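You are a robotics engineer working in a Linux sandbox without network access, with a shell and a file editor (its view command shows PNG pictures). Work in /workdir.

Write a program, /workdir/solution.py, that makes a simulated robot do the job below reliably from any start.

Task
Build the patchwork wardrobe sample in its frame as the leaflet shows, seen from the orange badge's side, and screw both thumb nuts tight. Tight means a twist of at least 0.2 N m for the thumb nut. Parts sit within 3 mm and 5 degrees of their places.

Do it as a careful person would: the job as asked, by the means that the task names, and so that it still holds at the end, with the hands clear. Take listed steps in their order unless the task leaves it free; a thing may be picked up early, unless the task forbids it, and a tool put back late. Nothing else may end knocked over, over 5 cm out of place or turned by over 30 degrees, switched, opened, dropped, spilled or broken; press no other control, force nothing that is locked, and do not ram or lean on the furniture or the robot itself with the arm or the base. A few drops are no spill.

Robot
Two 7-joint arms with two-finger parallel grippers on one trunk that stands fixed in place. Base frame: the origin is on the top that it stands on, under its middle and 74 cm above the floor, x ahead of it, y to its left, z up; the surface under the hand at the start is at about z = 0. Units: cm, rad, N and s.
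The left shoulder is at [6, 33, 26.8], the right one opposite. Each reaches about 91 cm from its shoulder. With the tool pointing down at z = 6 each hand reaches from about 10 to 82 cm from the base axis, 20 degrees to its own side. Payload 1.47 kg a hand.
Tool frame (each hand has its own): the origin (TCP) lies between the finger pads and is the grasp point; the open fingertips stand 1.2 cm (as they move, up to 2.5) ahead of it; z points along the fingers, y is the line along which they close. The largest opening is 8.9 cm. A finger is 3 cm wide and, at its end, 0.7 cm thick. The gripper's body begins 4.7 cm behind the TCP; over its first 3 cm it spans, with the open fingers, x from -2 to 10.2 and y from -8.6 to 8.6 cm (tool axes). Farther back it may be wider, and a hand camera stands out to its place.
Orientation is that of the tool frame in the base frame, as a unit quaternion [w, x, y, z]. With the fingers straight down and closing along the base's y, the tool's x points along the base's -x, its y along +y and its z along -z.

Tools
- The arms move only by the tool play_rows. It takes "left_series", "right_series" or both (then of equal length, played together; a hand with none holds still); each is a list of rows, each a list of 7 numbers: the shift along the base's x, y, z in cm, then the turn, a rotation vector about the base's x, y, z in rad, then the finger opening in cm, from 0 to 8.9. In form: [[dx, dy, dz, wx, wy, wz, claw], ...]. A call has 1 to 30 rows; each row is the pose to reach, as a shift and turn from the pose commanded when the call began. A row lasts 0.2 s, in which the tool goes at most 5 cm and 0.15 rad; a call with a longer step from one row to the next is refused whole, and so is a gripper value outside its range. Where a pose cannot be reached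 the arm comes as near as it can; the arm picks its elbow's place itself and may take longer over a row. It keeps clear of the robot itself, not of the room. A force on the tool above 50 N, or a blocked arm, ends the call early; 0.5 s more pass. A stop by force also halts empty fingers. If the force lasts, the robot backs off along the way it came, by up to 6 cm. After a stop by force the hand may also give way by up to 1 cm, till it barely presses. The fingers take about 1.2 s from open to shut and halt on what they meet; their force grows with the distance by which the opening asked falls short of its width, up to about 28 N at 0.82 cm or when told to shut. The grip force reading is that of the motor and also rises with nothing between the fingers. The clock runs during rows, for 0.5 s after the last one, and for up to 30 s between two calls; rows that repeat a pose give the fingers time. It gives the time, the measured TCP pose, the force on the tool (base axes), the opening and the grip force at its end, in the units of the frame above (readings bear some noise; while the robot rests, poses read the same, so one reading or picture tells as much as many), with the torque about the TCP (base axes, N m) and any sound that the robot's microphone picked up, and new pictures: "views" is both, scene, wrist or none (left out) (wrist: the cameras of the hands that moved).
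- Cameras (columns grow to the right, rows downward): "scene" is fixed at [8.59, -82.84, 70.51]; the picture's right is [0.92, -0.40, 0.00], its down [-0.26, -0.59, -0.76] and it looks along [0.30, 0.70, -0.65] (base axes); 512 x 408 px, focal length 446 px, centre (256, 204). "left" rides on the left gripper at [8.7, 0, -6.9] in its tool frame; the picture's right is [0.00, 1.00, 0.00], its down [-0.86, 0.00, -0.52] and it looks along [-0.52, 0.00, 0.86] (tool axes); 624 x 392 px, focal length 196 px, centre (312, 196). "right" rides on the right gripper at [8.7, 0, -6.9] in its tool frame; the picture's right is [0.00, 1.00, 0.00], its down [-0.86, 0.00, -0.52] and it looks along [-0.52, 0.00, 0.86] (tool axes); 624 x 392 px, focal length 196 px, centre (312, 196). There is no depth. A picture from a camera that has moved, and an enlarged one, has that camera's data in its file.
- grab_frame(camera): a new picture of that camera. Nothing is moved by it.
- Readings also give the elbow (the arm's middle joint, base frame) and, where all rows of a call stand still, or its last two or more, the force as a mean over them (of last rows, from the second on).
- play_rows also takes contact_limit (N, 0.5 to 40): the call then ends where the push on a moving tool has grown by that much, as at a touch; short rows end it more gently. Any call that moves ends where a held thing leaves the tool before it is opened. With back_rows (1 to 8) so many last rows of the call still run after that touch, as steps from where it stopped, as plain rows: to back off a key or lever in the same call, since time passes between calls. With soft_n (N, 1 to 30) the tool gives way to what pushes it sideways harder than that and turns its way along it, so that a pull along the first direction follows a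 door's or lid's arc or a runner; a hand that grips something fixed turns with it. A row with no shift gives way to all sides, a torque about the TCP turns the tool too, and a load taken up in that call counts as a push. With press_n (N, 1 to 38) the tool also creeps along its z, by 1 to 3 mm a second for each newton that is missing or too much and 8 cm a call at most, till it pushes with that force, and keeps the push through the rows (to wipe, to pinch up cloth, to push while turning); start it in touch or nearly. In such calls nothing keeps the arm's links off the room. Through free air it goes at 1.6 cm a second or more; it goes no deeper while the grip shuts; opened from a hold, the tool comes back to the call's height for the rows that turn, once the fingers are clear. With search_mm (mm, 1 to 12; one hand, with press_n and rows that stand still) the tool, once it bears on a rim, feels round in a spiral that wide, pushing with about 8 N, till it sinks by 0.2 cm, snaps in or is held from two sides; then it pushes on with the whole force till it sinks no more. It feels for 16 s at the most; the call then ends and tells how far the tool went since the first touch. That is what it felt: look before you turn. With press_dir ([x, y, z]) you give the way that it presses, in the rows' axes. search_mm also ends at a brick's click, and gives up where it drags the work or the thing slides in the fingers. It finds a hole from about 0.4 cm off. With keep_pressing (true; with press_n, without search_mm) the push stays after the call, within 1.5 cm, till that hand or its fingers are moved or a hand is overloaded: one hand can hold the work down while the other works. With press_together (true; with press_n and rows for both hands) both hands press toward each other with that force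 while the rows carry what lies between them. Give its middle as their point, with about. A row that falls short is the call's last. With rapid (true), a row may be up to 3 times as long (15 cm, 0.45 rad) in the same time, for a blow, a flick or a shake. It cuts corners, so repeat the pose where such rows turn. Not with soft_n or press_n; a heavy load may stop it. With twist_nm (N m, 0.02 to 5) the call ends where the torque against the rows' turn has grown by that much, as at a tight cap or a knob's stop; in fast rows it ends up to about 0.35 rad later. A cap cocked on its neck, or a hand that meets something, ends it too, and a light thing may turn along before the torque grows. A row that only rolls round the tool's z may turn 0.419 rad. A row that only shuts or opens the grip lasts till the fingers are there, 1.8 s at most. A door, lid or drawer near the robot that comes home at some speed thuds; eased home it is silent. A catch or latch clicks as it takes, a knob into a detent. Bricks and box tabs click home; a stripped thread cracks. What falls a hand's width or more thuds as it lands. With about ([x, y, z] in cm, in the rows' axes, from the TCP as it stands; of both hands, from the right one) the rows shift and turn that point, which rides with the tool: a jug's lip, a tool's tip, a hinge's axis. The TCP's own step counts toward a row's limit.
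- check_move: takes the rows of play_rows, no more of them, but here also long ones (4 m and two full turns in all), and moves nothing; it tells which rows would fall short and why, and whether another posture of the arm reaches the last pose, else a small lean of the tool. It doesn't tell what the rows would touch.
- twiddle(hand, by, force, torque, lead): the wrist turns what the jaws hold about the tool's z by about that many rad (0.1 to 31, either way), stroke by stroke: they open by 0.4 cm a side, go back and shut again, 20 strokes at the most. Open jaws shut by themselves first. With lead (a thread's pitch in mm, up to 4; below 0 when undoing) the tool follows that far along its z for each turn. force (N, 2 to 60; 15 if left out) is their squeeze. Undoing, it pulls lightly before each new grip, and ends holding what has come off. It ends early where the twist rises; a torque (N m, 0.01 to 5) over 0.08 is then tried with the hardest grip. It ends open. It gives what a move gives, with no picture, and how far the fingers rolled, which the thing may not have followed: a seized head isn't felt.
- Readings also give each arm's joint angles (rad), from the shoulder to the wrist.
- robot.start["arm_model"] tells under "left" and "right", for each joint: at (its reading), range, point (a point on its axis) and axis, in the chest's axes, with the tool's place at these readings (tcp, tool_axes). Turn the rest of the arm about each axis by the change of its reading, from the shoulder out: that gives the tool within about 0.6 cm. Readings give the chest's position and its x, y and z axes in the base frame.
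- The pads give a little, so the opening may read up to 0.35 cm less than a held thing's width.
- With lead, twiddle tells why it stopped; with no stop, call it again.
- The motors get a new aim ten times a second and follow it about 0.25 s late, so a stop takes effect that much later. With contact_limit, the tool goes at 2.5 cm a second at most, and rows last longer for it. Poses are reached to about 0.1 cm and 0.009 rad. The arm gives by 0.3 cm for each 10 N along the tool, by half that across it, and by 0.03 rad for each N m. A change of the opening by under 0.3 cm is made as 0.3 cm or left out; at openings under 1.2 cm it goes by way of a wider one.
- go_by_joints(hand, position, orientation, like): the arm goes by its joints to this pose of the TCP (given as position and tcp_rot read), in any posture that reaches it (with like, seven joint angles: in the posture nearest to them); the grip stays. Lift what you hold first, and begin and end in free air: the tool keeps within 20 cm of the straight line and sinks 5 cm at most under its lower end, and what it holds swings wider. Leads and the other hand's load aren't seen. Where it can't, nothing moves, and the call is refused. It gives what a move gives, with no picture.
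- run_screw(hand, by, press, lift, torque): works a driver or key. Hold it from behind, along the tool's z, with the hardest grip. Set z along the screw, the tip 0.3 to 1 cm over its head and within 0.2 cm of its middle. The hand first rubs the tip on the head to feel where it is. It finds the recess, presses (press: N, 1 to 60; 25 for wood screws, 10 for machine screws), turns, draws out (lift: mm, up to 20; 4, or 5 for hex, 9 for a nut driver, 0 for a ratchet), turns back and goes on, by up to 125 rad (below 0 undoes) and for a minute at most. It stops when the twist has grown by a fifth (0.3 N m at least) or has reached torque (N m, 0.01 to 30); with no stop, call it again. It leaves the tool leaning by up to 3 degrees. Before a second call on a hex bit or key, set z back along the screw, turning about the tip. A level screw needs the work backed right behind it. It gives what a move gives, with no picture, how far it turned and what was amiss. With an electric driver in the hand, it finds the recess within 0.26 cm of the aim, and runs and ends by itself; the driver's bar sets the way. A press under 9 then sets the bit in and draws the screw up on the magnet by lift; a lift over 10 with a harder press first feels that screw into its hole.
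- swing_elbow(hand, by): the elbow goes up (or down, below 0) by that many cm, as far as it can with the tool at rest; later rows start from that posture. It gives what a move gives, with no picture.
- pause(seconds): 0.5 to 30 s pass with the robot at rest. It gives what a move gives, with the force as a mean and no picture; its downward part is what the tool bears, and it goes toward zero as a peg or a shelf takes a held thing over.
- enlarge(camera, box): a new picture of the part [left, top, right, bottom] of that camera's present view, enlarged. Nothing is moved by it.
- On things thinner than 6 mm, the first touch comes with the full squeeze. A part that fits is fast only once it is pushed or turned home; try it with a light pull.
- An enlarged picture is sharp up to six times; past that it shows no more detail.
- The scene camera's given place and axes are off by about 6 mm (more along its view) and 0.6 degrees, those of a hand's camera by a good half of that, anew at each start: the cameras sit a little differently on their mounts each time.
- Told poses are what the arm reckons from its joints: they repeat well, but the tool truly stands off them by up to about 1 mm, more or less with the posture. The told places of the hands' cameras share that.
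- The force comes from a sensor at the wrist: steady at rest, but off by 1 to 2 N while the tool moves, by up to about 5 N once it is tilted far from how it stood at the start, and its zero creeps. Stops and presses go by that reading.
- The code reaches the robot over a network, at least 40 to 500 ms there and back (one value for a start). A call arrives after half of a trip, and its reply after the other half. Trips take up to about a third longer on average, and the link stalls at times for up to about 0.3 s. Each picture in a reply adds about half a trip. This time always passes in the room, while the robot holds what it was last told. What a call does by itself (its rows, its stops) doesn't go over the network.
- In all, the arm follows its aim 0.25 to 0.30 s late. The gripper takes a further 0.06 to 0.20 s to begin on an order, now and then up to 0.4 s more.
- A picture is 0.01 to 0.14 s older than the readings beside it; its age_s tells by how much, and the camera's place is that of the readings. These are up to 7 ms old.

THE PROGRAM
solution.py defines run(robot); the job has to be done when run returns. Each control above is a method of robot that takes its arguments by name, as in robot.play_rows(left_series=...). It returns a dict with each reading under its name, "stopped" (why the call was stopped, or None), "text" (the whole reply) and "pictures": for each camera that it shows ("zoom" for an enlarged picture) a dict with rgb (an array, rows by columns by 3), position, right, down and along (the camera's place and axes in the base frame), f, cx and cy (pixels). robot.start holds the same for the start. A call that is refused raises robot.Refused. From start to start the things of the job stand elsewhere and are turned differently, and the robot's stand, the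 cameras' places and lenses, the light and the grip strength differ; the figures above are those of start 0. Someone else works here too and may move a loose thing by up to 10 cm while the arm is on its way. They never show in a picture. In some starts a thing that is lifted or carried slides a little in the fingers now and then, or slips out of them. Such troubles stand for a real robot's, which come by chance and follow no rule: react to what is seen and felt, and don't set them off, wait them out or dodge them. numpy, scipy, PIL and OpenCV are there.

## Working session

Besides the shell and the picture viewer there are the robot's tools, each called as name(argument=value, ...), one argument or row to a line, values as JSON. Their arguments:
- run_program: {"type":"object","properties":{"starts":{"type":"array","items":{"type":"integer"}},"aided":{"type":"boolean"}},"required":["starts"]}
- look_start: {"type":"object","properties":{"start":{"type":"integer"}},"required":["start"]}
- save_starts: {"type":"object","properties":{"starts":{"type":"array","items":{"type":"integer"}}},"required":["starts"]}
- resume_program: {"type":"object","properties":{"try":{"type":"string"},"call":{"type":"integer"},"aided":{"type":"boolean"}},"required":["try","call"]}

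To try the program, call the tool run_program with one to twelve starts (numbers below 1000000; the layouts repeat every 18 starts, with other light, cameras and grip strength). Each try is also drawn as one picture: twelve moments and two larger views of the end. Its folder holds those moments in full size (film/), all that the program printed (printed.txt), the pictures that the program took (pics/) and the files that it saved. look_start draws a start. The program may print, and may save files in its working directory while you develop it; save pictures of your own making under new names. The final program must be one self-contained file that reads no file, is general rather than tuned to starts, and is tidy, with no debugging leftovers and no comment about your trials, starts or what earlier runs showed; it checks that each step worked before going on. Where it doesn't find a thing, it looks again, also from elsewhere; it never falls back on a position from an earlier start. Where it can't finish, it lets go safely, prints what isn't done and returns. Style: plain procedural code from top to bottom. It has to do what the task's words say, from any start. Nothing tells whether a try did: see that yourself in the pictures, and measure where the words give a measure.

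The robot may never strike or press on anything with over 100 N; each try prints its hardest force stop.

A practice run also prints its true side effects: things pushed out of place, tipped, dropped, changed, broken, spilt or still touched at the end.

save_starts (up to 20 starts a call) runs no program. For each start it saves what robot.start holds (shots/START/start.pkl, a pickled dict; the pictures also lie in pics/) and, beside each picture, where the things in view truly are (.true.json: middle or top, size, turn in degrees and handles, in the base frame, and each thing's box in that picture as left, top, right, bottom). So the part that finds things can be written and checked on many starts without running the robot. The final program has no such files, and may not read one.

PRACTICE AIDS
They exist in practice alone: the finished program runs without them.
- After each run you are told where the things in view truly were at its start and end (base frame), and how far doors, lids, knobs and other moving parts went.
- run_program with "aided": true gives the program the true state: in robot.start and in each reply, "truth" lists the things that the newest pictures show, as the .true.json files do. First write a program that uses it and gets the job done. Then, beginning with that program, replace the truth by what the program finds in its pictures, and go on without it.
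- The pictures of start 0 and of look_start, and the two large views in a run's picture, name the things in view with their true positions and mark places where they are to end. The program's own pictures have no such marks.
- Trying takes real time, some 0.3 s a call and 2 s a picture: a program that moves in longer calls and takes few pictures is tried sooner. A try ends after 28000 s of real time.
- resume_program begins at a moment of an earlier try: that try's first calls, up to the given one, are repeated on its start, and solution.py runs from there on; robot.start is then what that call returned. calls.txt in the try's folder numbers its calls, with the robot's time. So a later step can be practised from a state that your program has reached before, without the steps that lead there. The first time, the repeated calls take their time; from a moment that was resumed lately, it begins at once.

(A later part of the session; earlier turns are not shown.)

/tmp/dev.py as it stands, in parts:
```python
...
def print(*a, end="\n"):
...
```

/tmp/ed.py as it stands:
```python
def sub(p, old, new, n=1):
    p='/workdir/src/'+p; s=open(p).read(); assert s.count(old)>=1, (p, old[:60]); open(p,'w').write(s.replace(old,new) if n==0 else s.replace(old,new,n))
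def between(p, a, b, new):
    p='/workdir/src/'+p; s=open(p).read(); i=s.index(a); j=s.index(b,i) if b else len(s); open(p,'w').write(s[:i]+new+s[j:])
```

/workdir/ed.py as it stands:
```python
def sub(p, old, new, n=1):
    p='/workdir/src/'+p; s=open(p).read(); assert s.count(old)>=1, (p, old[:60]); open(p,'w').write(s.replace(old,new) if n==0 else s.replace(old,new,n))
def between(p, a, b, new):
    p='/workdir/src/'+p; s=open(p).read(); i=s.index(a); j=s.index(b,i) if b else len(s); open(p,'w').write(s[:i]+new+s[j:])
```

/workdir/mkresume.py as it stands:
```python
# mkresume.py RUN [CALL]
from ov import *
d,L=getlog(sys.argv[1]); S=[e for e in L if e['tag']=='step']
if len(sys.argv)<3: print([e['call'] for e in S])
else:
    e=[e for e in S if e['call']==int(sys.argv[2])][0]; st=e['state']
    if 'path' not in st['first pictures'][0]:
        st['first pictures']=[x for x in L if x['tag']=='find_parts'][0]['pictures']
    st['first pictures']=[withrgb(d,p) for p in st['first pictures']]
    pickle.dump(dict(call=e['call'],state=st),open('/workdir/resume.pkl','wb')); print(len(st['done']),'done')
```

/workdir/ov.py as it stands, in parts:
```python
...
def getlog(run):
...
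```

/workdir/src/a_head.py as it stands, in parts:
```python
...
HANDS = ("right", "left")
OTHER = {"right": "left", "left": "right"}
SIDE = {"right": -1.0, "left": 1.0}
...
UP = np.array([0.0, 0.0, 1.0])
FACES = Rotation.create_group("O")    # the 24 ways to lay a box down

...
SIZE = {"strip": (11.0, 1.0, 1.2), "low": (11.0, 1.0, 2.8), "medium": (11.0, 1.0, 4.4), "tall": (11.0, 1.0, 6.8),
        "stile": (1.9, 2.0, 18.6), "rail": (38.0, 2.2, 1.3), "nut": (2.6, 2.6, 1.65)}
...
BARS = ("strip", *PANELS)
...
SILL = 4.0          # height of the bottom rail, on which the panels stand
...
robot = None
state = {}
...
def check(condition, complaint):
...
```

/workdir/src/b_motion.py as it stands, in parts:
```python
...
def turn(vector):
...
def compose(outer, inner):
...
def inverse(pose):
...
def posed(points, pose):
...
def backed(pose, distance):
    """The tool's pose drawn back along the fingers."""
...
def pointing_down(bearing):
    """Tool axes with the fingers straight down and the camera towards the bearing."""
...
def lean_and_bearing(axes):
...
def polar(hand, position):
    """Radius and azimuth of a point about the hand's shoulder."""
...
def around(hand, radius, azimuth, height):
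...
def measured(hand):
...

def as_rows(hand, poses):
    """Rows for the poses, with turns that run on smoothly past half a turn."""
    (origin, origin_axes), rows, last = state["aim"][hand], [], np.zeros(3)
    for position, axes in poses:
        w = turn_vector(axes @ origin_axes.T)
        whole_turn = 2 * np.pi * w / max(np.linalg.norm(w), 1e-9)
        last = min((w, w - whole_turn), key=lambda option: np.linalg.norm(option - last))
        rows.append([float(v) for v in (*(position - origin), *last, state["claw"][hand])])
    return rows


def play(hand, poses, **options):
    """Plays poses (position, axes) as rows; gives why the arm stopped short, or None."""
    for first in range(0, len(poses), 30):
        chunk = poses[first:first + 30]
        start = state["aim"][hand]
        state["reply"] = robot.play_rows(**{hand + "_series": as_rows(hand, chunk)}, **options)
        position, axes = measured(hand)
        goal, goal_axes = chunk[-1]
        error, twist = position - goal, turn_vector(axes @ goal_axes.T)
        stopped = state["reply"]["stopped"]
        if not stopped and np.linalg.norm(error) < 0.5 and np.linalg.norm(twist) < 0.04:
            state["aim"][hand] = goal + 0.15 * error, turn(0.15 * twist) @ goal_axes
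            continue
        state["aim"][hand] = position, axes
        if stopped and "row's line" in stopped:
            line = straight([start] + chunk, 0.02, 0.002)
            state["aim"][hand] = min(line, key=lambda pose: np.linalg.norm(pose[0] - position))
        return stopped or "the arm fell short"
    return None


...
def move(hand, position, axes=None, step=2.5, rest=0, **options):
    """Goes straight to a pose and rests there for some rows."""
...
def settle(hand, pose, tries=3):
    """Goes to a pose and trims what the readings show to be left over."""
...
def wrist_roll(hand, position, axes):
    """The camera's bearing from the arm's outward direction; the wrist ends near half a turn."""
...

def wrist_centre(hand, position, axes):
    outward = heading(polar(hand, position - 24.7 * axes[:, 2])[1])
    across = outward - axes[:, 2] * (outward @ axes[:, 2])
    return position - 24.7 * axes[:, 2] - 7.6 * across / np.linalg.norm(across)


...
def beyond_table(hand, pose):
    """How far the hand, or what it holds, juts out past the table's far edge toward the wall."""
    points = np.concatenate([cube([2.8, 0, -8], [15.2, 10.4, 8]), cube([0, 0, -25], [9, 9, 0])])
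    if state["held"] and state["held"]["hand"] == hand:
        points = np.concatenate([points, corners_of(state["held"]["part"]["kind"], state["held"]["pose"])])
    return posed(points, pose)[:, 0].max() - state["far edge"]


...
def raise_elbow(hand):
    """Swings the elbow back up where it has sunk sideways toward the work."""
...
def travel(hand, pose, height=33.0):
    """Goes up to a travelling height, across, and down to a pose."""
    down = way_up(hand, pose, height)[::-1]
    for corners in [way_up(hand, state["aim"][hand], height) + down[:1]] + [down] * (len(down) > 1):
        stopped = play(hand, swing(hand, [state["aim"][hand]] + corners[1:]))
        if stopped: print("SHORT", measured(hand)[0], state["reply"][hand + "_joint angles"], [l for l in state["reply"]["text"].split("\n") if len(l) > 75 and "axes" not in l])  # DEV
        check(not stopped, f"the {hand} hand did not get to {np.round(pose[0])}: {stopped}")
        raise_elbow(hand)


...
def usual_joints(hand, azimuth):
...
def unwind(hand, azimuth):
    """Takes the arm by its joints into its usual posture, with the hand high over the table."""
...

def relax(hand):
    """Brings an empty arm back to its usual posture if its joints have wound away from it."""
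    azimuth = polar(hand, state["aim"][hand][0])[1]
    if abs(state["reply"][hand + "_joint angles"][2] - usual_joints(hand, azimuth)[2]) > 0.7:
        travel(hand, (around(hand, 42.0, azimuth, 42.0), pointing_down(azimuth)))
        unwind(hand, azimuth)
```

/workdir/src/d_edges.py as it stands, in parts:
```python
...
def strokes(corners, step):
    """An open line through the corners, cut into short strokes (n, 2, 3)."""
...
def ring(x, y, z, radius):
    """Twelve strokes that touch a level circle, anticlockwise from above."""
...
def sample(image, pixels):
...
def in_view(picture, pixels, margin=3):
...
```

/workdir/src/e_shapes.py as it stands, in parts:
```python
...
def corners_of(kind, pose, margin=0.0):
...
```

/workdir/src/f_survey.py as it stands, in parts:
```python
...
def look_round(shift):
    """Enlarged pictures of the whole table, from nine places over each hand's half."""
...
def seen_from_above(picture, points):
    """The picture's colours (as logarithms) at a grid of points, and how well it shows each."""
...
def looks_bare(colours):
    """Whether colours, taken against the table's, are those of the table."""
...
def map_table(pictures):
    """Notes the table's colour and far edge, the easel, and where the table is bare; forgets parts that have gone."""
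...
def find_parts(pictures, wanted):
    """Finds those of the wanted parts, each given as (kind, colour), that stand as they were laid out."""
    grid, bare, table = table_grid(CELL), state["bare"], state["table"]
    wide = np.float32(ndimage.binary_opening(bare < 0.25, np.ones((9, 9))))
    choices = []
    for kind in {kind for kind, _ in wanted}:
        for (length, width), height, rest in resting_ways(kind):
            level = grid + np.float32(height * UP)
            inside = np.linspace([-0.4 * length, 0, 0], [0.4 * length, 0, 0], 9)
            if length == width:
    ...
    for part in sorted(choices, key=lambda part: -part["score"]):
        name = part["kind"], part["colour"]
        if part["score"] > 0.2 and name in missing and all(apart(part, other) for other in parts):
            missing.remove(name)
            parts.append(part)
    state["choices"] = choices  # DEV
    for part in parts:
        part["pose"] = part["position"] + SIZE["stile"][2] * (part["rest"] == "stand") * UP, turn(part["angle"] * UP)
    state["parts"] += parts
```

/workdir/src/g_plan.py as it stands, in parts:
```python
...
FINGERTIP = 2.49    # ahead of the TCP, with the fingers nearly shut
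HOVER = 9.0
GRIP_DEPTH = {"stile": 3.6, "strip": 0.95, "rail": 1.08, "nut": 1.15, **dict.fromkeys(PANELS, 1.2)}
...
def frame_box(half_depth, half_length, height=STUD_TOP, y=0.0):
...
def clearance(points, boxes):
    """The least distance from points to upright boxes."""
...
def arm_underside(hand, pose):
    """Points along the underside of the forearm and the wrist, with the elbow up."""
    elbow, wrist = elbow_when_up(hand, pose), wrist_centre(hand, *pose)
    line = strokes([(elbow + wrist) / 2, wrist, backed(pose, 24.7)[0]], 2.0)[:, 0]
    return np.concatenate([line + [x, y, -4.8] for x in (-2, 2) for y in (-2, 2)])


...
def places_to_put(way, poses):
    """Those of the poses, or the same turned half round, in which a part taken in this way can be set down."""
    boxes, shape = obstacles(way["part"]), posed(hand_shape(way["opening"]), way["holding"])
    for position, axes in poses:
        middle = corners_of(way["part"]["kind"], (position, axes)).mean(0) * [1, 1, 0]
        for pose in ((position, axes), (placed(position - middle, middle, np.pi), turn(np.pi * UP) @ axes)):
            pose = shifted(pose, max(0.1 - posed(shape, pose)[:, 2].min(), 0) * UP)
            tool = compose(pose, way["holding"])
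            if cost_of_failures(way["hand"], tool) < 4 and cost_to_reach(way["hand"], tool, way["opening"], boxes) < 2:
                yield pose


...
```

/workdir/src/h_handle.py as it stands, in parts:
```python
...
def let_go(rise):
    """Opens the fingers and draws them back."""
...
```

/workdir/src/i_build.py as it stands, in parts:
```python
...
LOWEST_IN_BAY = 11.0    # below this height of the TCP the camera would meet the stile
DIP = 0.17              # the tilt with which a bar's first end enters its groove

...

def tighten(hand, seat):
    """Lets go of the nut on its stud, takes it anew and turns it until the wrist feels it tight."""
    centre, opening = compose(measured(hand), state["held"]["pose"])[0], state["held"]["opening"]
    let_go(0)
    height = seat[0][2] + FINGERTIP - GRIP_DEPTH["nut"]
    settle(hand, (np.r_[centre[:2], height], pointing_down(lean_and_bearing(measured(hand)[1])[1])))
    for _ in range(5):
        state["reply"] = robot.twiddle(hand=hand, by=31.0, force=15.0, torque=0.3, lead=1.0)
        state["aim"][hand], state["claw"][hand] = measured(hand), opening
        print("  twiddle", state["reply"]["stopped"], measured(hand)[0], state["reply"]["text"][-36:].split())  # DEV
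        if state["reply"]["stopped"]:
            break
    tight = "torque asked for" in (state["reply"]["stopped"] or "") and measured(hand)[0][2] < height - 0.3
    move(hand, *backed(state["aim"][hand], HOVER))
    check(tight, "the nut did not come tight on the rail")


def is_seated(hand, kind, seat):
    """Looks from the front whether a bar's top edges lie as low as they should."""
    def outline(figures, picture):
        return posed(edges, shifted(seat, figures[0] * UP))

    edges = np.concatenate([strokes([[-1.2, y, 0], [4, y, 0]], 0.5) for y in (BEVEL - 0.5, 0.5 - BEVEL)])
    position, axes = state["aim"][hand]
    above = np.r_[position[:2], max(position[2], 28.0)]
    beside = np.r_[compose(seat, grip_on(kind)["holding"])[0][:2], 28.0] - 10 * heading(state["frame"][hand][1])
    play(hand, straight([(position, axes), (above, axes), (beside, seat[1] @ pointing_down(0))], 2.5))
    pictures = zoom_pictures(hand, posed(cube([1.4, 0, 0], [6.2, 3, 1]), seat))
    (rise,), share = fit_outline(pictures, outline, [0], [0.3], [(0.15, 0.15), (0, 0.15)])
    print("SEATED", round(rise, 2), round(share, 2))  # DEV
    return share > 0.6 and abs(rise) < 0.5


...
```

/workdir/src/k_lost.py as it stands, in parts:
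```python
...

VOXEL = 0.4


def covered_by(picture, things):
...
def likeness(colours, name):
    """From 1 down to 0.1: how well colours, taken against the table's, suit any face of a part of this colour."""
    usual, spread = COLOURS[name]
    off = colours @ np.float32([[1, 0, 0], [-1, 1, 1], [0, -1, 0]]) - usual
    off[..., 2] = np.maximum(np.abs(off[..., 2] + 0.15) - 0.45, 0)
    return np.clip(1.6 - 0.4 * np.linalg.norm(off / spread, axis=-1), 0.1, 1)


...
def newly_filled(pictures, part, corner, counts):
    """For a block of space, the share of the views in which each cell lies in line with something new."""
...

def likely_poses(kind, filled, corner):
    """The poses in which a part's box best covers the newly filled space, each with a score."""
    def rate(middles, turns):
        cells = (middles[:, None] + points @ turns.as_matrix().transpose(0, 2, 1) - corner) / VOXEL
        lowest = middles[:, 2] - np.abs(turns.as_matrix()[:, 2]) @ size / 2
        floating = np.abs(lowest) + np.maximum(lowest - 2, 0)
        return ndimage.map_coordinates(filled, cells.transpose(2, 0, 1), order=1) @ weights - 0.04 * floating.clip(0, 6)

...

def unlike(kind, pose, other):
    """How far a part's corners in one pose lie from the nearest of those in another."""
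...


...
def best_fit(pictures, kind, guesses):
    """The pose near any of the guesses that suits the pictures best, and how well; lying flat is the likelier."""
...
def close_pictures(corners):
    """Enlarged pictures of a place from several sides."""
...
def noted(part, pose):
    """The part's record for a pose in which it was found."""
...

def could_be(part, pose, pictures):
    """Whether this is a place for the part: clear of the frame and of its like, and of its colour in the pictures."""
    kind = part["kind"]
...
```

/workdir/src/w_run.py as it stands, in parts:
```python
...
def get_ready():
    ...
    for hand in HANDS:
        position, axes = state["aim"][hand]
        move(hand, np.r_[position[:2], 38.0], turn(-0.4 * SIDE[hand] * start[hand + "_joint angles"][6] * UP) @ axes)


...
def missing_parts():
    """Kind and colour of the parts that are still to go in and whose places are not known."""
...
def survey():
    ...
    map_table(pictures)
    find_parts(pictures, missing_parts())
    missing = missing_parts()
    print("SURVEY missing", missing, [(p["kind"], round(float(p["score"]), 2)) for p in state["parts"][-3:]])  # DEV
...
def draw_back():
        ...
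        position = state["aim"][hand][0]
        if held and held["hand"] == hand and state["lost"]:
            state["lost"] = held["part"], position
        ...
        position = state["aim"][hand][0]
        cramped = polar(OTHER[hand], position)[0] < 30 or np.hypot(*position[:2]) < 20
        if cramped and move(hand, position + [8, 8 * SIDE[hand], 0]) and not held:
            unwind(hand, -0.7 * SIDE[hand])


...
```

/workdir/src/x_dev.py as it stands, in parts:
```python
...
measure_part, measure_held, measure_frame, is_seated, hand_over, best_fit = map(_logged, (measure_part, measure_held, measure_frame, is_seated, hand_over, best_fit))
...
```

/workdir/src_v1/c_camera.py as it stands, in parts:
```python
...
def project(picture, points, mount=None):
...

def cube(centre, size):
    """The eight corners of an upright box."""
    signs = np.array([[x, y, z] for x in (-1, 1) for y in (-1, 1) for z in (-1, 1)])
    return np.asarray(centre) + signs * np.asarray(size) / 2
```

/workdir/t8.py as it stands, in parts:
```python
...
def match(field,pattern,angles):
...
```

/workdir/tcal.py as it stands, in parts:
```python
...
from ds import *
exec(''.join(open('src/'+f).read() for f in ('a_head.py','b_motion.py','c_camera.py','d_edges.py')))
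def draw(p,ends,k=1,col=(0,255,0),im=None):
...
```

View /tmp/a.png

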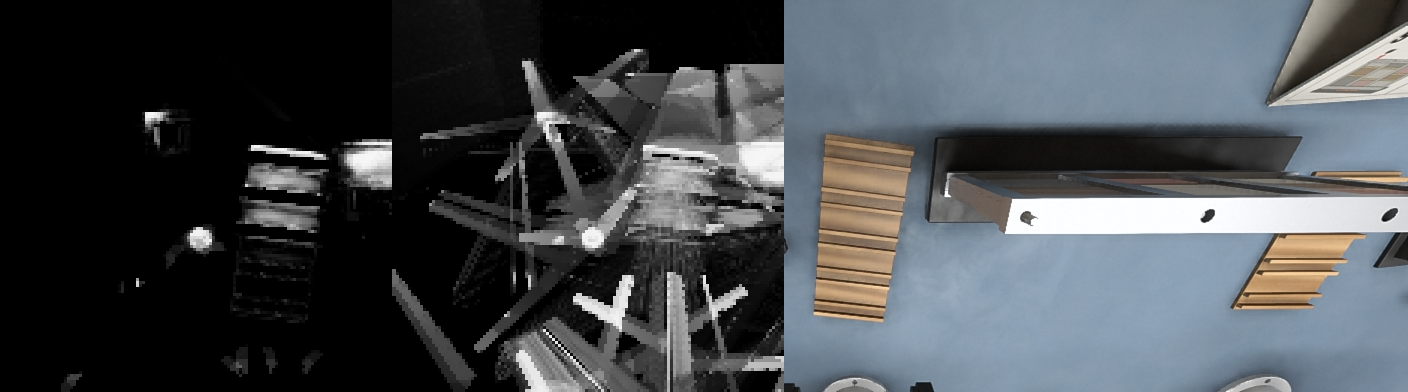

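```bash
cd /workdir; cat > /tmp/e.py <<'E'
import sys; sys.path.insert(0,'/workdir')
from ed import *
sub('k_lost.py','''    off[..., 2] = np.maximum(np.abs(off[..., 2] + 0.15) - 0.45, 0)
''','''    off[..., 2] = np.maximum(2 * (off[..., 2] - 0.3), -off[..., 2] - 0.6).clip(0)
''')
between('k_lost.py','def likely_poses(','def unlike(','''def resting_turns(chance, count):
    """Turns, by chance, in which a box lies about level on any of its faces."""
    return (Rotation.from_rotvec(chance.normal(size=(count, 3)) * [0.22, 0.22, 0])
            * Rotation.from_rotvec(chance.uniform(-np.pi, np.pi, (count, 1)) * UP)
            * FACES[chance.integers(len(FACES), size=count)])


def fittest(middles, scores, count, district):
    """Which are the best so many, with no more than a fifth of them from one district."""
    order = np.argsort(-scores)
    place = (middles[order, :2] // district) @ [1, 1000]
    by_place, rank = np.argsort(place, kind="stable"), np.zeros(len(order))
    rank[by_place] = np.arange(len(order)) - np.searchsorted(place[by_place], place[by_place])
    return order[rank < count / 5][:count]


def climb(kind, rate, middles, turns, steps, district):
    """Improves a swarm of boxes by chance steps, dropping the worst; gives their middles, turns and scores."""
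    size, chance, scores = np.array(SIZE[kind]), np.random.default_rng(0), rate(middles, turns)
    lever = (np.roll(size, 1) + np.roll(size, 2)) / 2
    for step in steps:
        best = fittest(middles, scores, int(400 + 4000 * step ** 2), district)
        middles, turns, scores = middles[best], turns[best], scores[best]
        moved = middles + 0.6 * step * chance.normal(size=middles.shape)
        turned = turns * Rotation.from_rotvec(step * chance.normal(size=middles.shape) / lever)
        tried = rate(moved, turned)
        better = tried > scores
        middles[better], scores = moved[better], np.maximum(tried, scores)
        turns = Rotation.from_quat(np.where(better[:, None], turned.as_quat(), turns.as_quat()))
    return middles, turns, scores


def distinct_poses(kind, middles, turns, scores):
    """The unlike poses in a swarm, each with its score, the best first."""
    found = []
    for i in np.argsort(-scores):
        pose = compose((middles[i], turns[i].as_matrix()), (SIZE[kind][2] / 2 * UP, np.eye(3)))
        if len(found) < 120 and all(unlike(kind, pose, other) > 0.6 for _, other in found):
            found.append((scores[i], pose))
    return found


def likely_poses(kind, filled, corner):
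    """The poses in which a part's box best covers the newly filled space, each with a score."""
    def rate(middles, turns):
        cells = (middles[:, None] + points @ turns.as_matrix().transpose(0, 2, 1) - corner) / VOXEL
        lowest = middles[:, 2] - np.abs(turns.as_matrix()[:, 2]) @ size / 2
        floating = (np.abs(lowest) + np.maximum(lowest - 2, 0)).clip(0, 6)
        return ndimage.map_coordinates(filled, cells.transpose(2, 0, 1), order=1) @ weights - 0.04 * floating

    size, chance = np.array(SIZE[kind]), np.random.default_rng(0)
    inside = lattice(np.linspace(0.2 - s / 2, s / 2 - 0.2, min(int(s / 1.5) + 2, 9)) for s in size)
    outside = np.concatenate([inside[inside[:, i] * s == inside[:, i].max()] + s * 1.2 * np.eye(3)[i]
                              for i in range(3) for s in (-1, 1)])
    points = np.concatenate([inside, outside])
    weights = np.r_[np.full(len(inside), 1 / len(inside)), np.full(len(outside), -0.5 / len(outside))]
    odds = ndimage.gaussian_filter(filled, 1.0).ravel() ** 5 + 1e-12
    cells = np.unravel_index(chance.choice(len(odds), SWARM, p=odds / odds.sum()), filled.shape)
    middles, turns = corner + VOXEL * np.transpose(cells), resting_turns(chance, SWARM)
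    return distinct_poses(kind, *climb(kind, rate, middles, turns, np.geomspace(0.8, 0.05, 80), 12.0))


def edge_maps(picture, colour, blur):
    """Blurred maps of a picture: its edges' doubled direction (two of them), their density, and the colour's likeness."""
    colours = cv2.GaussianBlur(np.log(picture["rgb"].astype(np.float32) + 10), (0, 0), 1.0)
    colours -= state["table"][picture["hand"]]
    doubled = ((cv2.Scharr(colours, -1, 1, 0) + 1j * cv2.Scharr(colours, -1, 0, 1)) ** 2).sum(2)
    doubled *= 0.9 * blur / (cv2.dilate(np.abs(doubled), np.ones((5, 5))) + 1.0)
    maps = np.dstack([doubled.real, doubled.imag, np.abs(doubled), likeness(colours, colour) * ~looks_bare(colours)])
    maps = cv2.GaussianBlur(np.float32(maps), (0, 0), blur)
    maps[..., :3] /= np.maximum(maps[..., 2:3], 1)
    return maps


def outlined_poses(pictures, part, middle):
    """The poses near a place in which a part's box has edges round it, and its colour and no edges within."""
    def rate(middles, turns):
        axes, score = turns.as_matrix(), 0
        spots = middles[:, None] + points @ axes.transpose(0, 2, 1)
        for picture, field in zip(pictures, fields):
            one, other, within = np.split(project(picture, spots), [len(ends), 2 * len(ends)], axis=1)
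            shown = (((picture["position"] - middles)[:, None] @ axes) * sides > size / 2).any(2)
            wanted = -np.exp(2j * np.angle((other - one) @ [1, 1j]))
            edges = ((sample(field, (one + other) / 2)[..., :2] @ [1, -1j]) * wanted).real * in_view(picture, one)
            score += (edges * shown).sum(1) / shown.sum(1)
            score += sample(field, within)[..., 2:].mean(1) @ [-0.5 * (len(inside) > 3), 0.5]
        lowest = middles[:, 2] - np.abs(axes[:, 2]) @ size / 2
        return score / len(pictures) - 0.1 * np.abs(lowest - lowest.clip(0, 1.7))

    kind, size, chance = part["kind"], np.array(SIZE[part["kind"]]), np.random.default_rng(0)
    sides = [side for side in lattice([(-1, 0, 1)] * 3) if np.count_nonzero(side) == 2]
    lines = [strokes([(side + s * (side == 0)) * size / 2 for s in (-1, 1)], size.max() / 4.9) for side in sides]
    ends, sides = np.concatenate(lines), np.repeat(sides, [len(line) for line in lines], axis=0)
    inside = lattice(np.linspace(-0.3 * s, 0.3 * s, 3) if s > 2.5 else [0] for s in size)
    points = np.concatenate([ends[:, 0], ends[:, 1], inside])
    middles, turns = middle + 2.5 * chance.normal(size=(SWARM, 3)), resting_turns(chance, SWARM)
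    middles[:, 2] = np.abs(turns.as_matrix()[:, 2]) @ size / 2 + chance.uniform(0, 1.7, SWARM)
    for blur, first, last in ((0.45, 0.9, 0.35), (0.22, 0.35, 0.15), (0.1, 0.15, 0.04)):
        fields = [edge_maps(view, part["colour"], blur * view["f"] / np.linalg.norm(view["position"] - middle))
                  for view in pictures]
        middles, turns, scores = climb(kind, rate, middles, turns, np.geomspace(first, last, 26), 2.0)
    return [pose for _, pose in distinct_poses(kind, middles, turns, scores)[:3]]


''')
sub('k_lost.py','''VOXEL = 0.4
''','''VOXEL = 0.4
SWARM = 20000
''')
sub('c_camera.py','''def cube(centre, size):
    """The eight corners of an upright box."""
    signs = np.array([[x, y, z] for x in (-1, 1) for y in (-1, 1) for z in (-1, 1)])
    return np.asarray(centre) + signs * np.asarray(size) / 2
''','''def lattice(values):
    """All points with these values of x, y and z."""
    return np.array(list(product(*values)))


def cube(centre, size):
    """The eight corners of an upright box."""
    return centre + SIGNS * size / 2
''')
sub('a_head.py','''FACES = Rotation''','''SIGNS = np.array(list(product((-1, 1), repeat=3)))
FACES = Rotation''')
between('k_lost.py','def could_be(',None,'''def doubt_about(part, pose, pictures):
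    """What speaks against a place for the part: the frame, other parts, or another colour in the pictures."""
    kind = part["kind"]
    inner = posed(0.6 * cube(0 * UP, SIZE[kind]) - SIZE[kind][2] / 2 * UP, pose)
    inner = np.linspace(inner, inner[::-1], 5).reshape(-1, 3)
    colours = [seen_from_above(view, inner[None])[0][0] - state["table"][view["hand"]] for view in pictures]
    others = state["seated"] + [(other["kind"], other["pose"]) for other in state["parts"]]
    print("  like", np.round([likeness(c, part["colour"]).mean() for c in colours], 2), round(clearance(inner, [frame_box(4.5, 20.0, 1.6), frame_box(1.2, 19.0, SILL)]), 1))  # DEV
    if (all(likeness(colour, part["colour"]).mean() < 0.55 for colour in colours)
            or clearance(inner, [frame_box(4.5, 20.0, 1.6), frame_box(1.2, 19.0, SILL)]) < -0.2
            or any(unlike(kind, pose, other) < 0.8 for name, other in others if name == kind)):
        return 1.0
    within = [(np.abs(posed(inner, inverse(other)) + SIZE[name][2] / 2 * UP) < np.divide(SIZE[name], 2)).all(1).mean()
              for name, other in others]
    return min(max(within, default=0), 0.3)


def places_to_look(part, near, pictures):
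    """Round by round, groups of poses to try for a lost part: where it stood, near where it was lost, farther off."""
    kind, tried = part["kind"], []
    stood = state["empty stands"] if kind == "stile" else [part["pose"]] if "pose" in part else []
    upright = [found["pose"] for found in find_parts(pictures, [(kind, part["colour"])])]
    upright += [pose for pose in stood if all(unlike(kind, pose, other) > 1 for other in upright)]
    for half in (26.0, 50.0):
        corner = np.r_[near[:2] - half, 0]
        filled = newly_filled(pictures, part, corner, (int(2 * half / VOXEL),) * 2 + (int(24 / VOXEL),))
        guesses, groups = [pose for score, pose in likely_poses(kind, filled, corner) if score > 0.25], []
        for pose in guesses:
            if len(groups) < 4 and all(unlike(kind, pose, other) > 4 for other in tried):
                tried.append(pose)
                groups.append([other for other in guesses if unlike(kind, other, pose) < 3][:6])
        yield groups[:1] + [[pose] for pose in upright] + groups[1:]
        upright = []


def look_closely(part, guesses):
    """The part's pose near these guesses, and how sure it is."""
    kind, corners = part["kind"], corners_of(part["kind"], guesses[0], 2.0)
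    views = close_pictures(corners)
    if not views:
        return None, 0
    pose, share = best_fit(views, kind, guesses + ([] if kind == "nut" else outlined_poses(views, part, corners.mean(0))))
    print("! SEARCH", kind, corners_of(kind, pose).mean(0).round(1), pose[1][2].round(2), round(share, 2), round(doubt_about(part, pose, views), 2))  # DEV
    return pose, share - doubt_about(part, pose, views)


def search(part, near):
    """Looks over the table for a lost part, and closely at the likely places; tells whether it was found."""
    pictures = look_round(state["first shift"])
    map_table(pictures)
    best, enough = (None, 0.45), 0.7 if part["kind"] in BARS else 0.6
    for groups in places_to_look(part, near, pictures):
        for guesses in groups:
            if best[1] < enough:
                best = max(best, look_closely(part, guesses), key=lambda found: found[1])
        if best[0]:
            state["parts"].append(noted(part, best[0]))
            state["empty stands"] = [pose for pose in state["empty stands"] if np.linalg.norm(pose[0] - best[0][0]) > 2]
            return True
    return False


''')
sub('f_survey.py','''    state["parts"] += parts
''','''    return parts
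''')
sub('f_survey.py','''"""Finds those of the wanted parts''','''"""Those of the wanted parts''')
sub('w_run.py','''    find_parts(pictures, missing_parts())
''','''    state["parts"] += find_parts(pictures, missing_parts())
''')
sub('g_plan.py','''    return np.concatenate([line + [x, y, -4.8] for x in (-2, 2) for y in (-2, 2)])
''','''    shell = np.concatenate([lattice([(-2, 2), (-2, 2), [-4.8]]), ring(0, 0, -2, 5.8)[:, 0]])
    return (line[:, None] + shell).reshape(-1, 3)
''')
E
cp -r src /tmp/src_before; python3 /tmp/e.py; cat t14.py; tail -c 200 src/k_lost.py; head -c 150 src/m_right.py
```

```text
from ov import *
# offline: detection + planning on logged surveys
import tdev; tdev.can_take=lambda *a:True
for run in sys.argv[1:]:
    t=time.time(); d,L=getlog(run); e=[e for e in L if e['tag']=='find_parts'][0]; state.update(e['state']); state.update(failed=[],seated=[],held=None)
    f=f'/tmp/v{run}.pkl'
    if glob.glob(f): state.update(pickle.load(open(f,'rb')))
    else:
        P=[withrgb(d,p) for p in e['pictures']]; map_table(P)
        state['parts']=[]; find_parts(P,missing_parts()); print('miss',missing_parts())
        pickle.dump({k:state[k] for k in ('parts','far edge','easel','free spots','room','bare','table')},open(f,'wb'))
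    txt=f"{run[4:]} spots {len(state['free spots'])}:"
    while next_steps():
        p=make_plan(next_steps())
        if not p: txt+=f" FAIL{next_steps()}"; break
        part,step=p['part'],p['step']; forget(part)
        if 'seat' in p:
            txt+=f" {step[0][:2]}{p['hand'][0].upper()}{p['cost']:.1f}"+'~'*bool(p['opening']>3.3 and step[0] in BARS)
            state['done'].append(step)
            if step[0]=='stile': state['empty stands'].append(part['pose'])
        else:
            pose=next(places_to_put(p,handy_poses(part,step)))
            txt+=f" [{part['kind']}{part['pose'][0][:2].round()}->{pose[0][:2].round()} {p['hand'][0]} {np.arcsin(p['holding'][1][0,2]):.2f} {p['cost']:.1f}]"
            state['parts'].append(dict(part,pose=pose,rest='table'))
    print(txt,round(time.time()-t))
arts"].append(noted(part, best[0]))
            state["empty stands"] = [pose for pose in state["empty stands"] if np.linalg.norm(pose[0] - best[0][0]) > 2]
            return True
    return False


# ---------------------------------------------------------------- setting a fallen part upright again

LEANS = (0, 0.3, -0.3, 0.55, -0.55, -0.8, -1.0
```

```bash
cd /workdir; sed -i "s/state\['parts'\]=\[\]; find_parts(P,missing_parts());/state['parts']=[]; state['parts']+=find_parts(P,missing_parts());/" t14.py; A="034_start126 034_start127 019_start38 023_start57 034_start130 019_start41 034_start132 034_start133 018_start26"; B="034_start135 023_start64 024_start65 018_start30 034_start139 018_start32 024_start69 024_start70 034_start143"; echo $A $B > layouts.txt; (python3 t14.py $A > /tmp/a.txt 2>&1 &  python3 t14.py $B > /tmp/b.txt 2>&1; wait); cat /tmp/a.txt /tmp/b.txt | grep -v "^miss \[\]" | cut -c1-420
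```

```text
start126 spots 310: stL0.7 stR0.8 taL0.9 meL1.1 meL1.2 stR0.8 stL1.0 stL0.8 taR1.1 loL1.4 meL2.1 stL1.0 stR1.2 [strip[  8. -19.]->[17.  0.] l 0.60 5.1] stL0.9 taR1.0 loR1.7 [low[10. 17.]->[17.  0.] l 0.35 2.4] loL0.8 raL1.4 nuL0.7 nuR1.5 33
start127 spots 340: stL0.7 stR1.0 taL1.1 meR1.3 meR1.1 stL0.8 stR0.8 stR1.0 loL1.2 taR1.5 meL2.4 stL1.1 [strip[ 9. 21.]->[20.  4.] l -0.35 3.3] stR0.8 [strip[  1. -17.]->[20. -5.] r -0.60 2.1] stL0.8 loR0.8 loR1.0 taL1.7 raL1.9 nuR0.8 [nut[18. 44.]->[20.  4.] l -0.35 1.5] nuL0.8 37
start38 spots 357: stR0.7 stR0.8 taR0.9 meR1.0 meR0.8 stR1.0 stL1.4 [strip[ 46. -49.]->[17. -0.] r 0.35 1.8] stR0.9 taR1.0 loR1.1 meR1.9 stL1.4 [strip[ 10. -43.]->[17. -0.] r 0.85 2.7] stR0.9 [strip[  8. -19.]->[17. -0.] l -0.35 1.4] stR0.9 loR0.9 taR0.9 loR0.9 raR1.5 nuR0.7 nuR0.8 31
start57 spots 351: stL0.7 stR0.7 taL0.9 meL1.1 meR1.0 stR0.8 stR0.8 stL0.8 loR0.9 taR1.4 meL2.6 stL0.8 stR1.1 stL1.4 loL1.9 taL2.0 [low[ 18. -44.]->[11. -4.] r -0.35 1.6] loL1.3 raR1.4 nuL0.8 nuR0.8 26
start130 spots 340: stR0.7 stL0.8 taL0.9 meL1.1 meR1.1 stR0.8 stR0.8 stL0.8 taR1.1 loL1.1 meR2.1 stL0.8 stL0.8 stL1.8 loR0.9 taR0.9 loL1.9 raR1.0 nuR0.9 nuR1.0 19
start41 spots 320: stR0.7 stL0.7 taL0.9 meR1.1 meR1.0 stR0.8 stL0.8 stR0.9 loR1.0 taR1.1 meR1.9 stR1.2 stL1.4 stR4.5 taR0.8 loR0.9 loL1.8 raR1.0 nuL1.2 nuR1.9 18
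start132 spots 314: stR0.7 stL0.7 taL0.9 meL1.1 meR1.2 stL0.8 stL0.9 stR1.0 loR1.1 taR1.2 [medium[ 26. -35.]->[23. -1.] l 0.00 1.9] meL0.8 stL1.7 stR2.1 [strip[ 10. -21.]->[23. -1.] r -0.35 3.2] stL0.8 loR0.9 loR1.0 taR1.3 raR1.0 nuR1.1 [nut[ 19. -49.]->[23. -1.] r -0.35 1.2] nuL0.7 39
start133 spots 297: stL0.7 stR0.7 taL0.8 meL1.2 meR1.1 stR0.8 stR0.8 stR1.1 loR0.8 taR1.1 meR2.5 stL0.8 stL1.1 stR2.5 taR1.0 loL1.6 [low[18. 38.]->[17.  3.] l -0.35 1.8] loR0.8 raL0.9 nuR0.7 nuL1.0 30
start26 spots 329: stL0.7 stR0.7 taL0.8 meL1.1 meL1.0 stL0.8 stL0.8 stR0.9 taR1.1 meL2.2 [low[21. 48.]->[17.  6.] l -0.35 1.3] loR0.9 stL0.9 stR1.2 stL1.6 taR0.9 loL1.0 loL2.9 raL3.4 nuR0.7 nuL1.2 28
start135 spots 238: stL0.7 stR1.0 taL0.9 meL1.3 meR1.2 stR0.8 stR1.0 stL1.2 taL1.6 meL2.2 [low[20. 42.]->[44.  1.] l -0.35 1.7] loR0.8 stL1.6 [strip[  8. -12.]->[41.  1.] l 0.00 1.0] stR1.3 [strip[ 6. 12.]->[41.  1.] l 0.00 2.9] stL1.4 loR1.3 taL1.4 [low[ 9. 25.]->[41.  1.] r -0.35 1.6] loR1.0 raL1.1 nuL0.7 [nut[  6. -18.]->[41.  1.] r -0.35 1.9] nuR1.2 50
start64 spots 328: stL0.7 stR0.7 taL0.9 meL1.1 meL1.2 stR0.8 stR0.8 stL0.9 taR1.1 loR1.3 meR2.4 stL0.9 stR1.0 stR1.9 loL0.8 taR1.0 [low[21. 46.]->[ 26. -17.] l -0.35 1.3] loL0.8 raR2.0 [nut[ 21. -49.]->[17.  4.] r -0.35 1.2] nuR0.7 [nut[22. 38.]->[17.  4.] r 0.35 1.4] nuL0.8 37
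start65 spots 308: stL0.7 stR0.7 taL0.9 meL1.0 meL1.3 stR0.8 stL0.8 stR1.0 loR0.9 taR1.1 meR2.6 stL0.8 stL1.0 stR1.2 loL0.9 taR1.1 [low[ 11. -48.]->[11. -4.] r -0.35 1.5] loL1.1 raR1.1 nuL0.7 [nut[ 50. -29.]->[11. -4.] r 0.60 2.3] nuR0.9 32
start30 spots 336: stR0.7 stL0.7 taL1.0 meL1.4 meL1.6 stL0.8 stR1.0 stL1.4 loL0.8 taL1.1 meL1.9 stR1.2 stL1.9 [strip[10. 17.]->[17. -4.] l -0.35 1.7] stL0.9 loL0.8 taL0.9 loL0.9 raR1.2 nuR0.9 nuL1.6 24
start139 spots 331: stL0.7 stL0.8 taL0.9 meL1.1 meL0.8 stL0.8 stL0.9 stR1.1 loL0.9 taL1.0 meL1.8 stL2.8 [strip[24. 39.]->[26.  5.] r 0.35 1.6] stL0.8 [strip[14. 47.]->[26.  5.] l -0.35 1.6] stL0.9 loL0.8 taL0.9 loL1.5 raL2.0 nuR1.0 [nut[19. 34.]->[26.  5.] r 0.00 1.1] nuL0.7 37
start32 spots 317: stL0.7 stR0.7 taL0.9 meL1.2 meR1.3 stR0.8 stR0.8 stR0.9 taR1.4 meL2.4 [low[18. 43.]->[23. -2.] l -0.35 1.8] loR0.8 stL0.8 stL1.3 stR1.3 loR0.9 loL1.4 taR1.6 raR0.8 nuL0.8 nuR2.1 28
start69 spots 350: stL0.7 stR1.1 taL0.9 meL1.1 meL0.9 stR0.8 stL0.9 stL1.1 loL0.9 taL1.1 meL1.8 stR0.9 stL1.2 stR2.5 loL0.8 taL0.9 loL0.9 raL1.3 nuR0.9 [nut[ 50. -26.]->[23. -2.] r 0.00 1.0] nuL0.7 29
start70 spots 356: stR0.7 stR0.9 taR0.9 meR1.0 meR0.8 stR0.9 stR1.0 stR1.3 taR1.0 meR1.7 [low[ 19. -33.]->[14.  3.] l 0.00 0.9] loR0.9 stL1.5 stR4.1 [strip[ 22. -42.]->[14.  3.] r -0.35 2.0] stR0.9 taR0.8 loR0.9 loR1.2 raR1.5 nuR0.7 nuR2.1 25
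start143 spots 343: stL0.7 stR0.7 taL1.0 meL1.3 meL1.4 stL0.9 stR0.9 stL1.0 loL0.8 taR1.1 meL1.8 stR1.1 stL1.1 [strip[  6. -15.]->[20. -1.] l -0.35 1.5] stL0.8 loL0.8 loR0.9 taR1.0 raR1.7 nuL0.8 [nut[  8. -22.]->[20.  2.] l 0.60 1.7] nuR0.7 36
```

```bash
cd /workdir; for r in runs/019_* runs/02[2345]_* runs/030_* runs/033_* runs/034_*; do f=$r/dev.txt; [ -f $f ] || continue; python3 - $r <<'E'
import sys,re
r=sys.argv[1]; T={}
for l in open(r+'/calls.txt'):
    p=l.split()
    if p and p[0].isdigit(): T[int(p[0])]=float(p[1])
last=None; kind=None
for l in open(r+'/dev.txt'):
    m=re.match(r'\[(\d+)\]',l)
    if not m: continue
    c=int(m[1])
    if '  gap' in l or '  over' in l: last=c
    if 'PLAN' in l: kind=l.split("'")[1]
    if 'Mishap' in l and ('held thing' in l or 'not in the fingers' in l) and last and c in T: print(r[5:],kind,c-last,'calls',round(T[c]-T[last],1),'s',l[l.find('Mishap')+8:][:50].strip())
E
done
```

```text
023_start61 strip 20 calls 38.2 s the strip did not come up: stopped in row 7 (right
023_start61 strip 108 calls 177.2 s the left hand did not get to [38.  2. 38.]: stoppe
023_start61 low 290 calls 407.0 s the low did not come up: stopped in row 5 (right h
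023_start63 tall 250 calls 418.7 s the right hand did not get to [ 20. -12.  33.]: st
033_start114 strip 3 calls 3.4 s the right hand did not get to [23.  8. 12.]: stopp
033_start114 strip 2 calls 4.2 s the right hand did not get to [ 31. -17.  28.]: st
034_start126 strip 3 calls 7.9 s the right hand did not get to [31. -7. 28.]: stopp
034_start126 strip 1 calls 1.7 s the strip did not come up: stopped in row 5 (right
034_start133 medium 2 calls 3.5 s the right hand did not get to [30. -0. 31.]: stopp
034_start135 strip 1 calls 1.9 s the strip did not come up: stopped in row 7 (right
034_start135 low 1 calls 1.5 s the low did not come up: stopped in row 5 (left ha
034_start135 rail 1 calls 1.8 s the rail did not come up: stopped in row 6 (left h
```

```bash
cd /workdir; cat > /tmp/e.py <<'E'
import sys; sys.path.insert(0,'/workdir')
from ed import *
between('i_build.py','def tighten(','def is_seated(','''def tighten(hand, seat):
    """Lets go of the nut on its stud, takes it anew and runs it down until the wrist feels it tight."""
    centre, opening = compose(measured(hand), state["held"]["pose"])[0], state["held"]["opening"]
    let_go(0)
    grip, rolled, stopped = np.r_[centre[:2], seat[0][2] + FINGERTIP - GRIP_DEPTH["nut"]], 0.0, None
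    while rolled < 2 * NUT_RUN and not stopped:
        raise_elbow(hand)
        sunk = 0.1 * min(rolled, NUT_RUN) / (2 * np.pi)
        settle(hand, (grip - sunk * UP, pointing_down(lean_and_bearing(measured(hand)[1])[1])))
        state["reply"] = robot.twiddle(hand=hand, by=13.0, force=15.0, torque=0.3, lead=1.0)
        state["aim"][hand], state["claw"][hand] = measured(hand), opening
        rolled, stopped = rolled + state["reply"]["fingers rolled"], state["reply"]["stopped"]
        print("  twiddle", stopped and stopped[-20:], measured(hand)[0], round(rolled, 1), state["reply"][hand + "_joint angles"], state["reply"][hand + "_elbow"])  # DEV
    move(hand, *backed(state["aim"][hand], HOVER))
    check("torque asked for" in (stopped or "") and rolled > NUT_RUN / 2, "the nut did not come tight on the rail")


''')
sub('i_build.py','''DIP = 0.17 ''','''NUT_RUN = 37.0          # how far a nut turns from the top of its stud down to the rail
DIP = 0.17 ''')
between('b_motion.py','def relax(hand):',None,'''def relax(hand):
    """Brings an empty arm back to its usual posture if its joints have wound away from it."""
    azimuth = polar(hand, state["aim"][hand][0])[1]
    if abs(state["reply"][hand + "_joint angles"][2] - usual_joints(hand, azimuth)[2]) > 0.7:
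        travel(hand, (around(hand, 42.0, azimuth, 42.0), pointing_down(azimuth)))
        unwind(hand, azimuth)


''')
sub('g_plan.py','''way["opening"], boxes) < 2:''','''way["opening"], boxes) < 1.5:''')
E
python3 /tmp/e.py; ./build.sh src/x_dev.py; python3 mkresume.py 034_start127 697
```

```text
19 done
```

resume_program(
  try="034_start127",
  call=697,
)

```text
start 127: the program ran to its end; ended at 1648 s after 37 calls; force stops 0; side effects: none; picture: runs/035_start127/film.png
truly, at the start (base frame, cm): grooved stile middle [42.0, 41.2, 10.6], turned -85.0 degrees; grooved stile middle [23.4, -45.0, 10.6], turned -89.0 degrees; tall panel middle [33.8, 26.3, 4.0], turned -98.0 degrees; medium panel middle [21.2, -34.1, 2.8], turned -96.0 degrees; low panel middle [36.1, -42.2, 1.4], turned 89.0 degrees; medium panel middle [29.1, 27.0, 2.8], turned -98.0 degrees; trim strip middle [0.7, -16.5, 0.6], turned 7.0 degrees; tall panel middle [30.8, -35.1, 4.0], turned -96.0 degrees; trim strip middle [12.9, 4.5, 0.6], turned 114.0 degrees; low panel middle [18.7, 17.6, 1.4], turned 170.0 degrees; medium panel middle [24.3, 27.6, 2.8], turned -98.0 degrees; trim strip middle [21.3, -16.5, 0.6], turned 64.0 degrees; low panel middle [25.9, 53.4, 1.4], turned 43.0 degrees; trim strip middle [46.3, -9.1, 0.6], turned 67.0 degrees; tall panel middle [26.0, -34.6, 4.0], turned -96.0 degrees; top rail middle [27.3, -2.1, 0.7], turned -88.0 degrees
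truly, at the end (base frame, cm): grooved stile middle [35.5, 4.9, 11.6], turned -90.0 degrees; grooved stile middle [35.5, -7.0, 11.6], turned -90.0 degrees; tall panel middle [35.5, 10.9, 7.4], turned 90.0 degrees; medium panel middle [35.5, 11.0, 14.2], turned -90.0 degrees; trim strip middle [35.5, -13.0, 13.0], turned -90.0 degrees; low panel middle [35.5, 10.9, 19.0], turned 90.0 degrees; medium panel middle [35.5, -1.0, 6.2], turned -90.0 degrees; tall panel middle [35.5, -1.0, 13.0], turned -90.0 degrees; low panel middle [35.5, -1.0, 19.0], turned 90.0 degrees; medium panel middle [35.5, -12.9, 6.2], turned -90.0 degrees; trim strip middle [35.5, 10.9, 11.4], turned 90.0 degrees; low panel middle [35.5, -13.0, 11.0], turned 90.0 degrees; trim strip middle [35.5, -12.9, 9.0], turned 90.0 degrees; tall panel middle [35.5, -13.0, 17.0], turned -90.0 degrees; top rail middle [35.5, -1.1, 21.2], turned -90.0 degrees; thumb nut middle [35.5, 16.9, 22.7], turned -178.0 degrees
[734] Done: the wardrobe is built and both nuts are tight.
```

```bash
cd /workdir; cat $(ls -d runs/* | tail -1)/dev.txt | cut -c1-220
```

```text
[699] PLAN ('nut', 'black', 1) left [20.   4.   1.6] 0.8 set_in 1443.7
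[702] PART nut [ 0.08 -0.17  0.01  0.  ] [1.] table
[704] PART nut [ 0.01  0.05  0.01 -0.  ] [1.] table
[706]   down 0.01 [-0.02 -0.06] [0.2, -0.4, 0.1] None
[707]   gap 2.67 2.6
[713] HELD nut [-0.066  0.037 -0.014 -0.    -0.     0.   ] 1.0 1.0
[714] FRAME [0.03 0.07] 0.92
[718]   feel 0 0.04 [0.0, -0.6, 0.6] True
[724]   twiddle None [35.41 16.78 25.37] 13.0 [1.763, -0.939, -0.913, 2.363, -0.707, 1.499, -2.922] [14.17, 53.61, 46.69]
[724] ELBOW left 9 [1.763, -0.939, -0.913, 2.363, -0.707, 1.499, -2.922] [725] 6 [1.623, -0.813, -0.853, 2.379, -0.6, 1.407, -3.025] None [ 0.    0.01 -0.01]
[728]   twiddle None [35.45 16.82 25.06] 26.0 [1.265, -0.593, -0.634, 2.402, -0.354, 1.267, -0.569] [5.12, 46.19, 53.49]
[730]   twiddle the torque asked for [35.43 16.82 24.84] 37.7 [1.646, -0.836, -0.876, 2.391, -0.628, 1.407, -1.812] [11.51, 52.1, 48.9]
[733] ELBOW left 5 [-0.047, -0.656, -1.066, 1.766, -0.572, 1.705, 0.504] [734] 1 [-0.546, -0.318, -0.867, 1.799, -0.244, 1.552, 0.216] None [ 0.03  0.01 -0.03]
[734] Done: the wardrobe is built and both nuts are tight.
```

```bash
cd /workdir; cat > /tmp/e.py <<'E'
import sys; sys.path.insert(0,'/workdir')
from ed import *
sub('i_build.py','''        raise_elbow(hand)
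        sunk = 0.1 * min(rolled, NUT_RUN) / (2 * np.pi)
        settle(hand, (grip - sunk * UP, pointing_down(lean_and_bearing(measured(hand)[1])[1])))
''','''        settle(hand, (grip - 0.1 * min(rolled, NUT_RUN) / (2 * np.pi) * UP, eased_wrist(hand, 0.8)))
''')
sub('i_build.py','''    move(hand, *backed(state["aim"][hand], HOVER))
    check("torque''','''    move(hand, *backed(state["aim"][hand], HOVER))
    move(hand, state["aim"][hand][0], eased_wrist(hand, 0.8))
    check("torque''')
sub('b_motion.py','''def wrist_centre(''','''def eased_wrist(hand, share):
    """Upright tool axes that take this share of its winding out of the last joint."""
    winding = SIDE[hand] * state["reply"][hand + "_joint angles"][6]
    return pointing_down(lean_and_bearing(measured(hand)[1])[1] - share * winding)


def wrist_centre(''')
sub('w_run.py','''        position, axes = state["aim"][hand]
        move(hand, np.r_[position[:2], 38.0], turn(-0.4 * SIDE[hand] * start[hand + "_joint angles"][6] * UP) @ axes)
''','''        move(hand, np.r_[state["aim"][hand][0][:2], 38.0], eased_wrist(hand, 0.4))
''')
sub('w_run.py','''        cramped = polar(OTHER[hand], position)[0] < 30 or np.hypot(*position[:2]) < 20
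        if cramped and move(hand, position + [8, 8 * SIDE[hand], 0]) and not held:
            unwind(hand, -0.7 * SIDE[hand])
''','''        if polar(OTHER[hand], position)[0] < 30 or np.hypot(*position[:2]) < 20:
            move(hand, position + [8, 8 * SIDE[hand], 0])
''')
sub('b_motion.py','''        check(not stopped, f"the {hand} hand did not get to''','''        if stopped == FELL_SHORT and not holding(hand) and state["aim"][hand][0][2] > 32:
            unwind(hand, SIDE[hand] * np.clip(SIDE[hand] * polar(hand, state["aim"][hand][0])[1], 0, 1.6))
        check(not stopped, f"the {hand} hand did not get to''')
sub('b_motion.py','''"""Goes up to a travelling height, across, and down to a pose."""''','''"""Goes up to a travelling height, across, and down to a pose; an empty arm that gets stuck up there frees itself."""''')
sub('b_motion.py','''        return stopped or "the arm fell short"
''','''        return stopped or FELL_SHORT
''')
sub('b_motion.py','''    if state["held"] and state["held"]["hand"] == hand:
''','''    if holding(hand):
''')
sub('b_motion.py','''def as_rows(''','''def holding(hand):
    return bool(state["held"]) and state["held"]["hand"] == hand


def as_rows(''')
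sub('a_head.py','''UP = np''','''FELL_SHORT = "the arm fell short"
UP = np''')
sub('w_run.py','''        if held and held["hand"] == hand and state["lost"]:''','''        if holding(hand) and state["lost"]:''')
E
python3 /tmp/e.py; ./build.sh src/x_dev.py; python3 - <<'E'
from ov import *
for r in ('034_start127','034_start130'):
    d,L=getlog(r)
    for e in [e for e in L if e['tag']=='measure_frame'][-6:]:
        rp=e['state']['reply']; state['reply']=rp
        print([(h,rp[h+'_joint angles'][6],round(wrist_roll(h,*measured(h)),2)) for h in HANDS if abs(rp[h+'_position'][1])<60])
E
python3 mkresume.py 034_start133 | cut -c1-200
```

```text
[('right', 2.367, np.float64(-2.43))]
[('right', 2.611, np.float64(-2.58))]
[('left', 2.618, np.float64(2.61))]
[('left', 2.475, np.float64(2.48))]
[('right', -0.072, np.float64(-0.04))]
[('left', 0.052, np.float64(0.04))]
[('right', 2.576, np.float64(-2.45))]
[('right', -0.923, np.float64(1.09))]
[('left', -0.625, np.float64(-0.67))]
[('right', -0.763, np.float64(0.87))]
[('right', 0.237, np.float64(-0.02))]
[('left', -0.068, np.float64(0.04))]
[98, 124, 150, 175, 202, 231, 242, 325, 351, 377, 400, 423, 446, 460, 462, 609, 666, 791, 852, 975, 1033, 1045, 1192, 1251, 1376, 1436, 1560, 1618, 1626, 1747]
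```

```bash
cd /workdir; python3 mkresume.py 034_start133 462
```

```text
10 done
```

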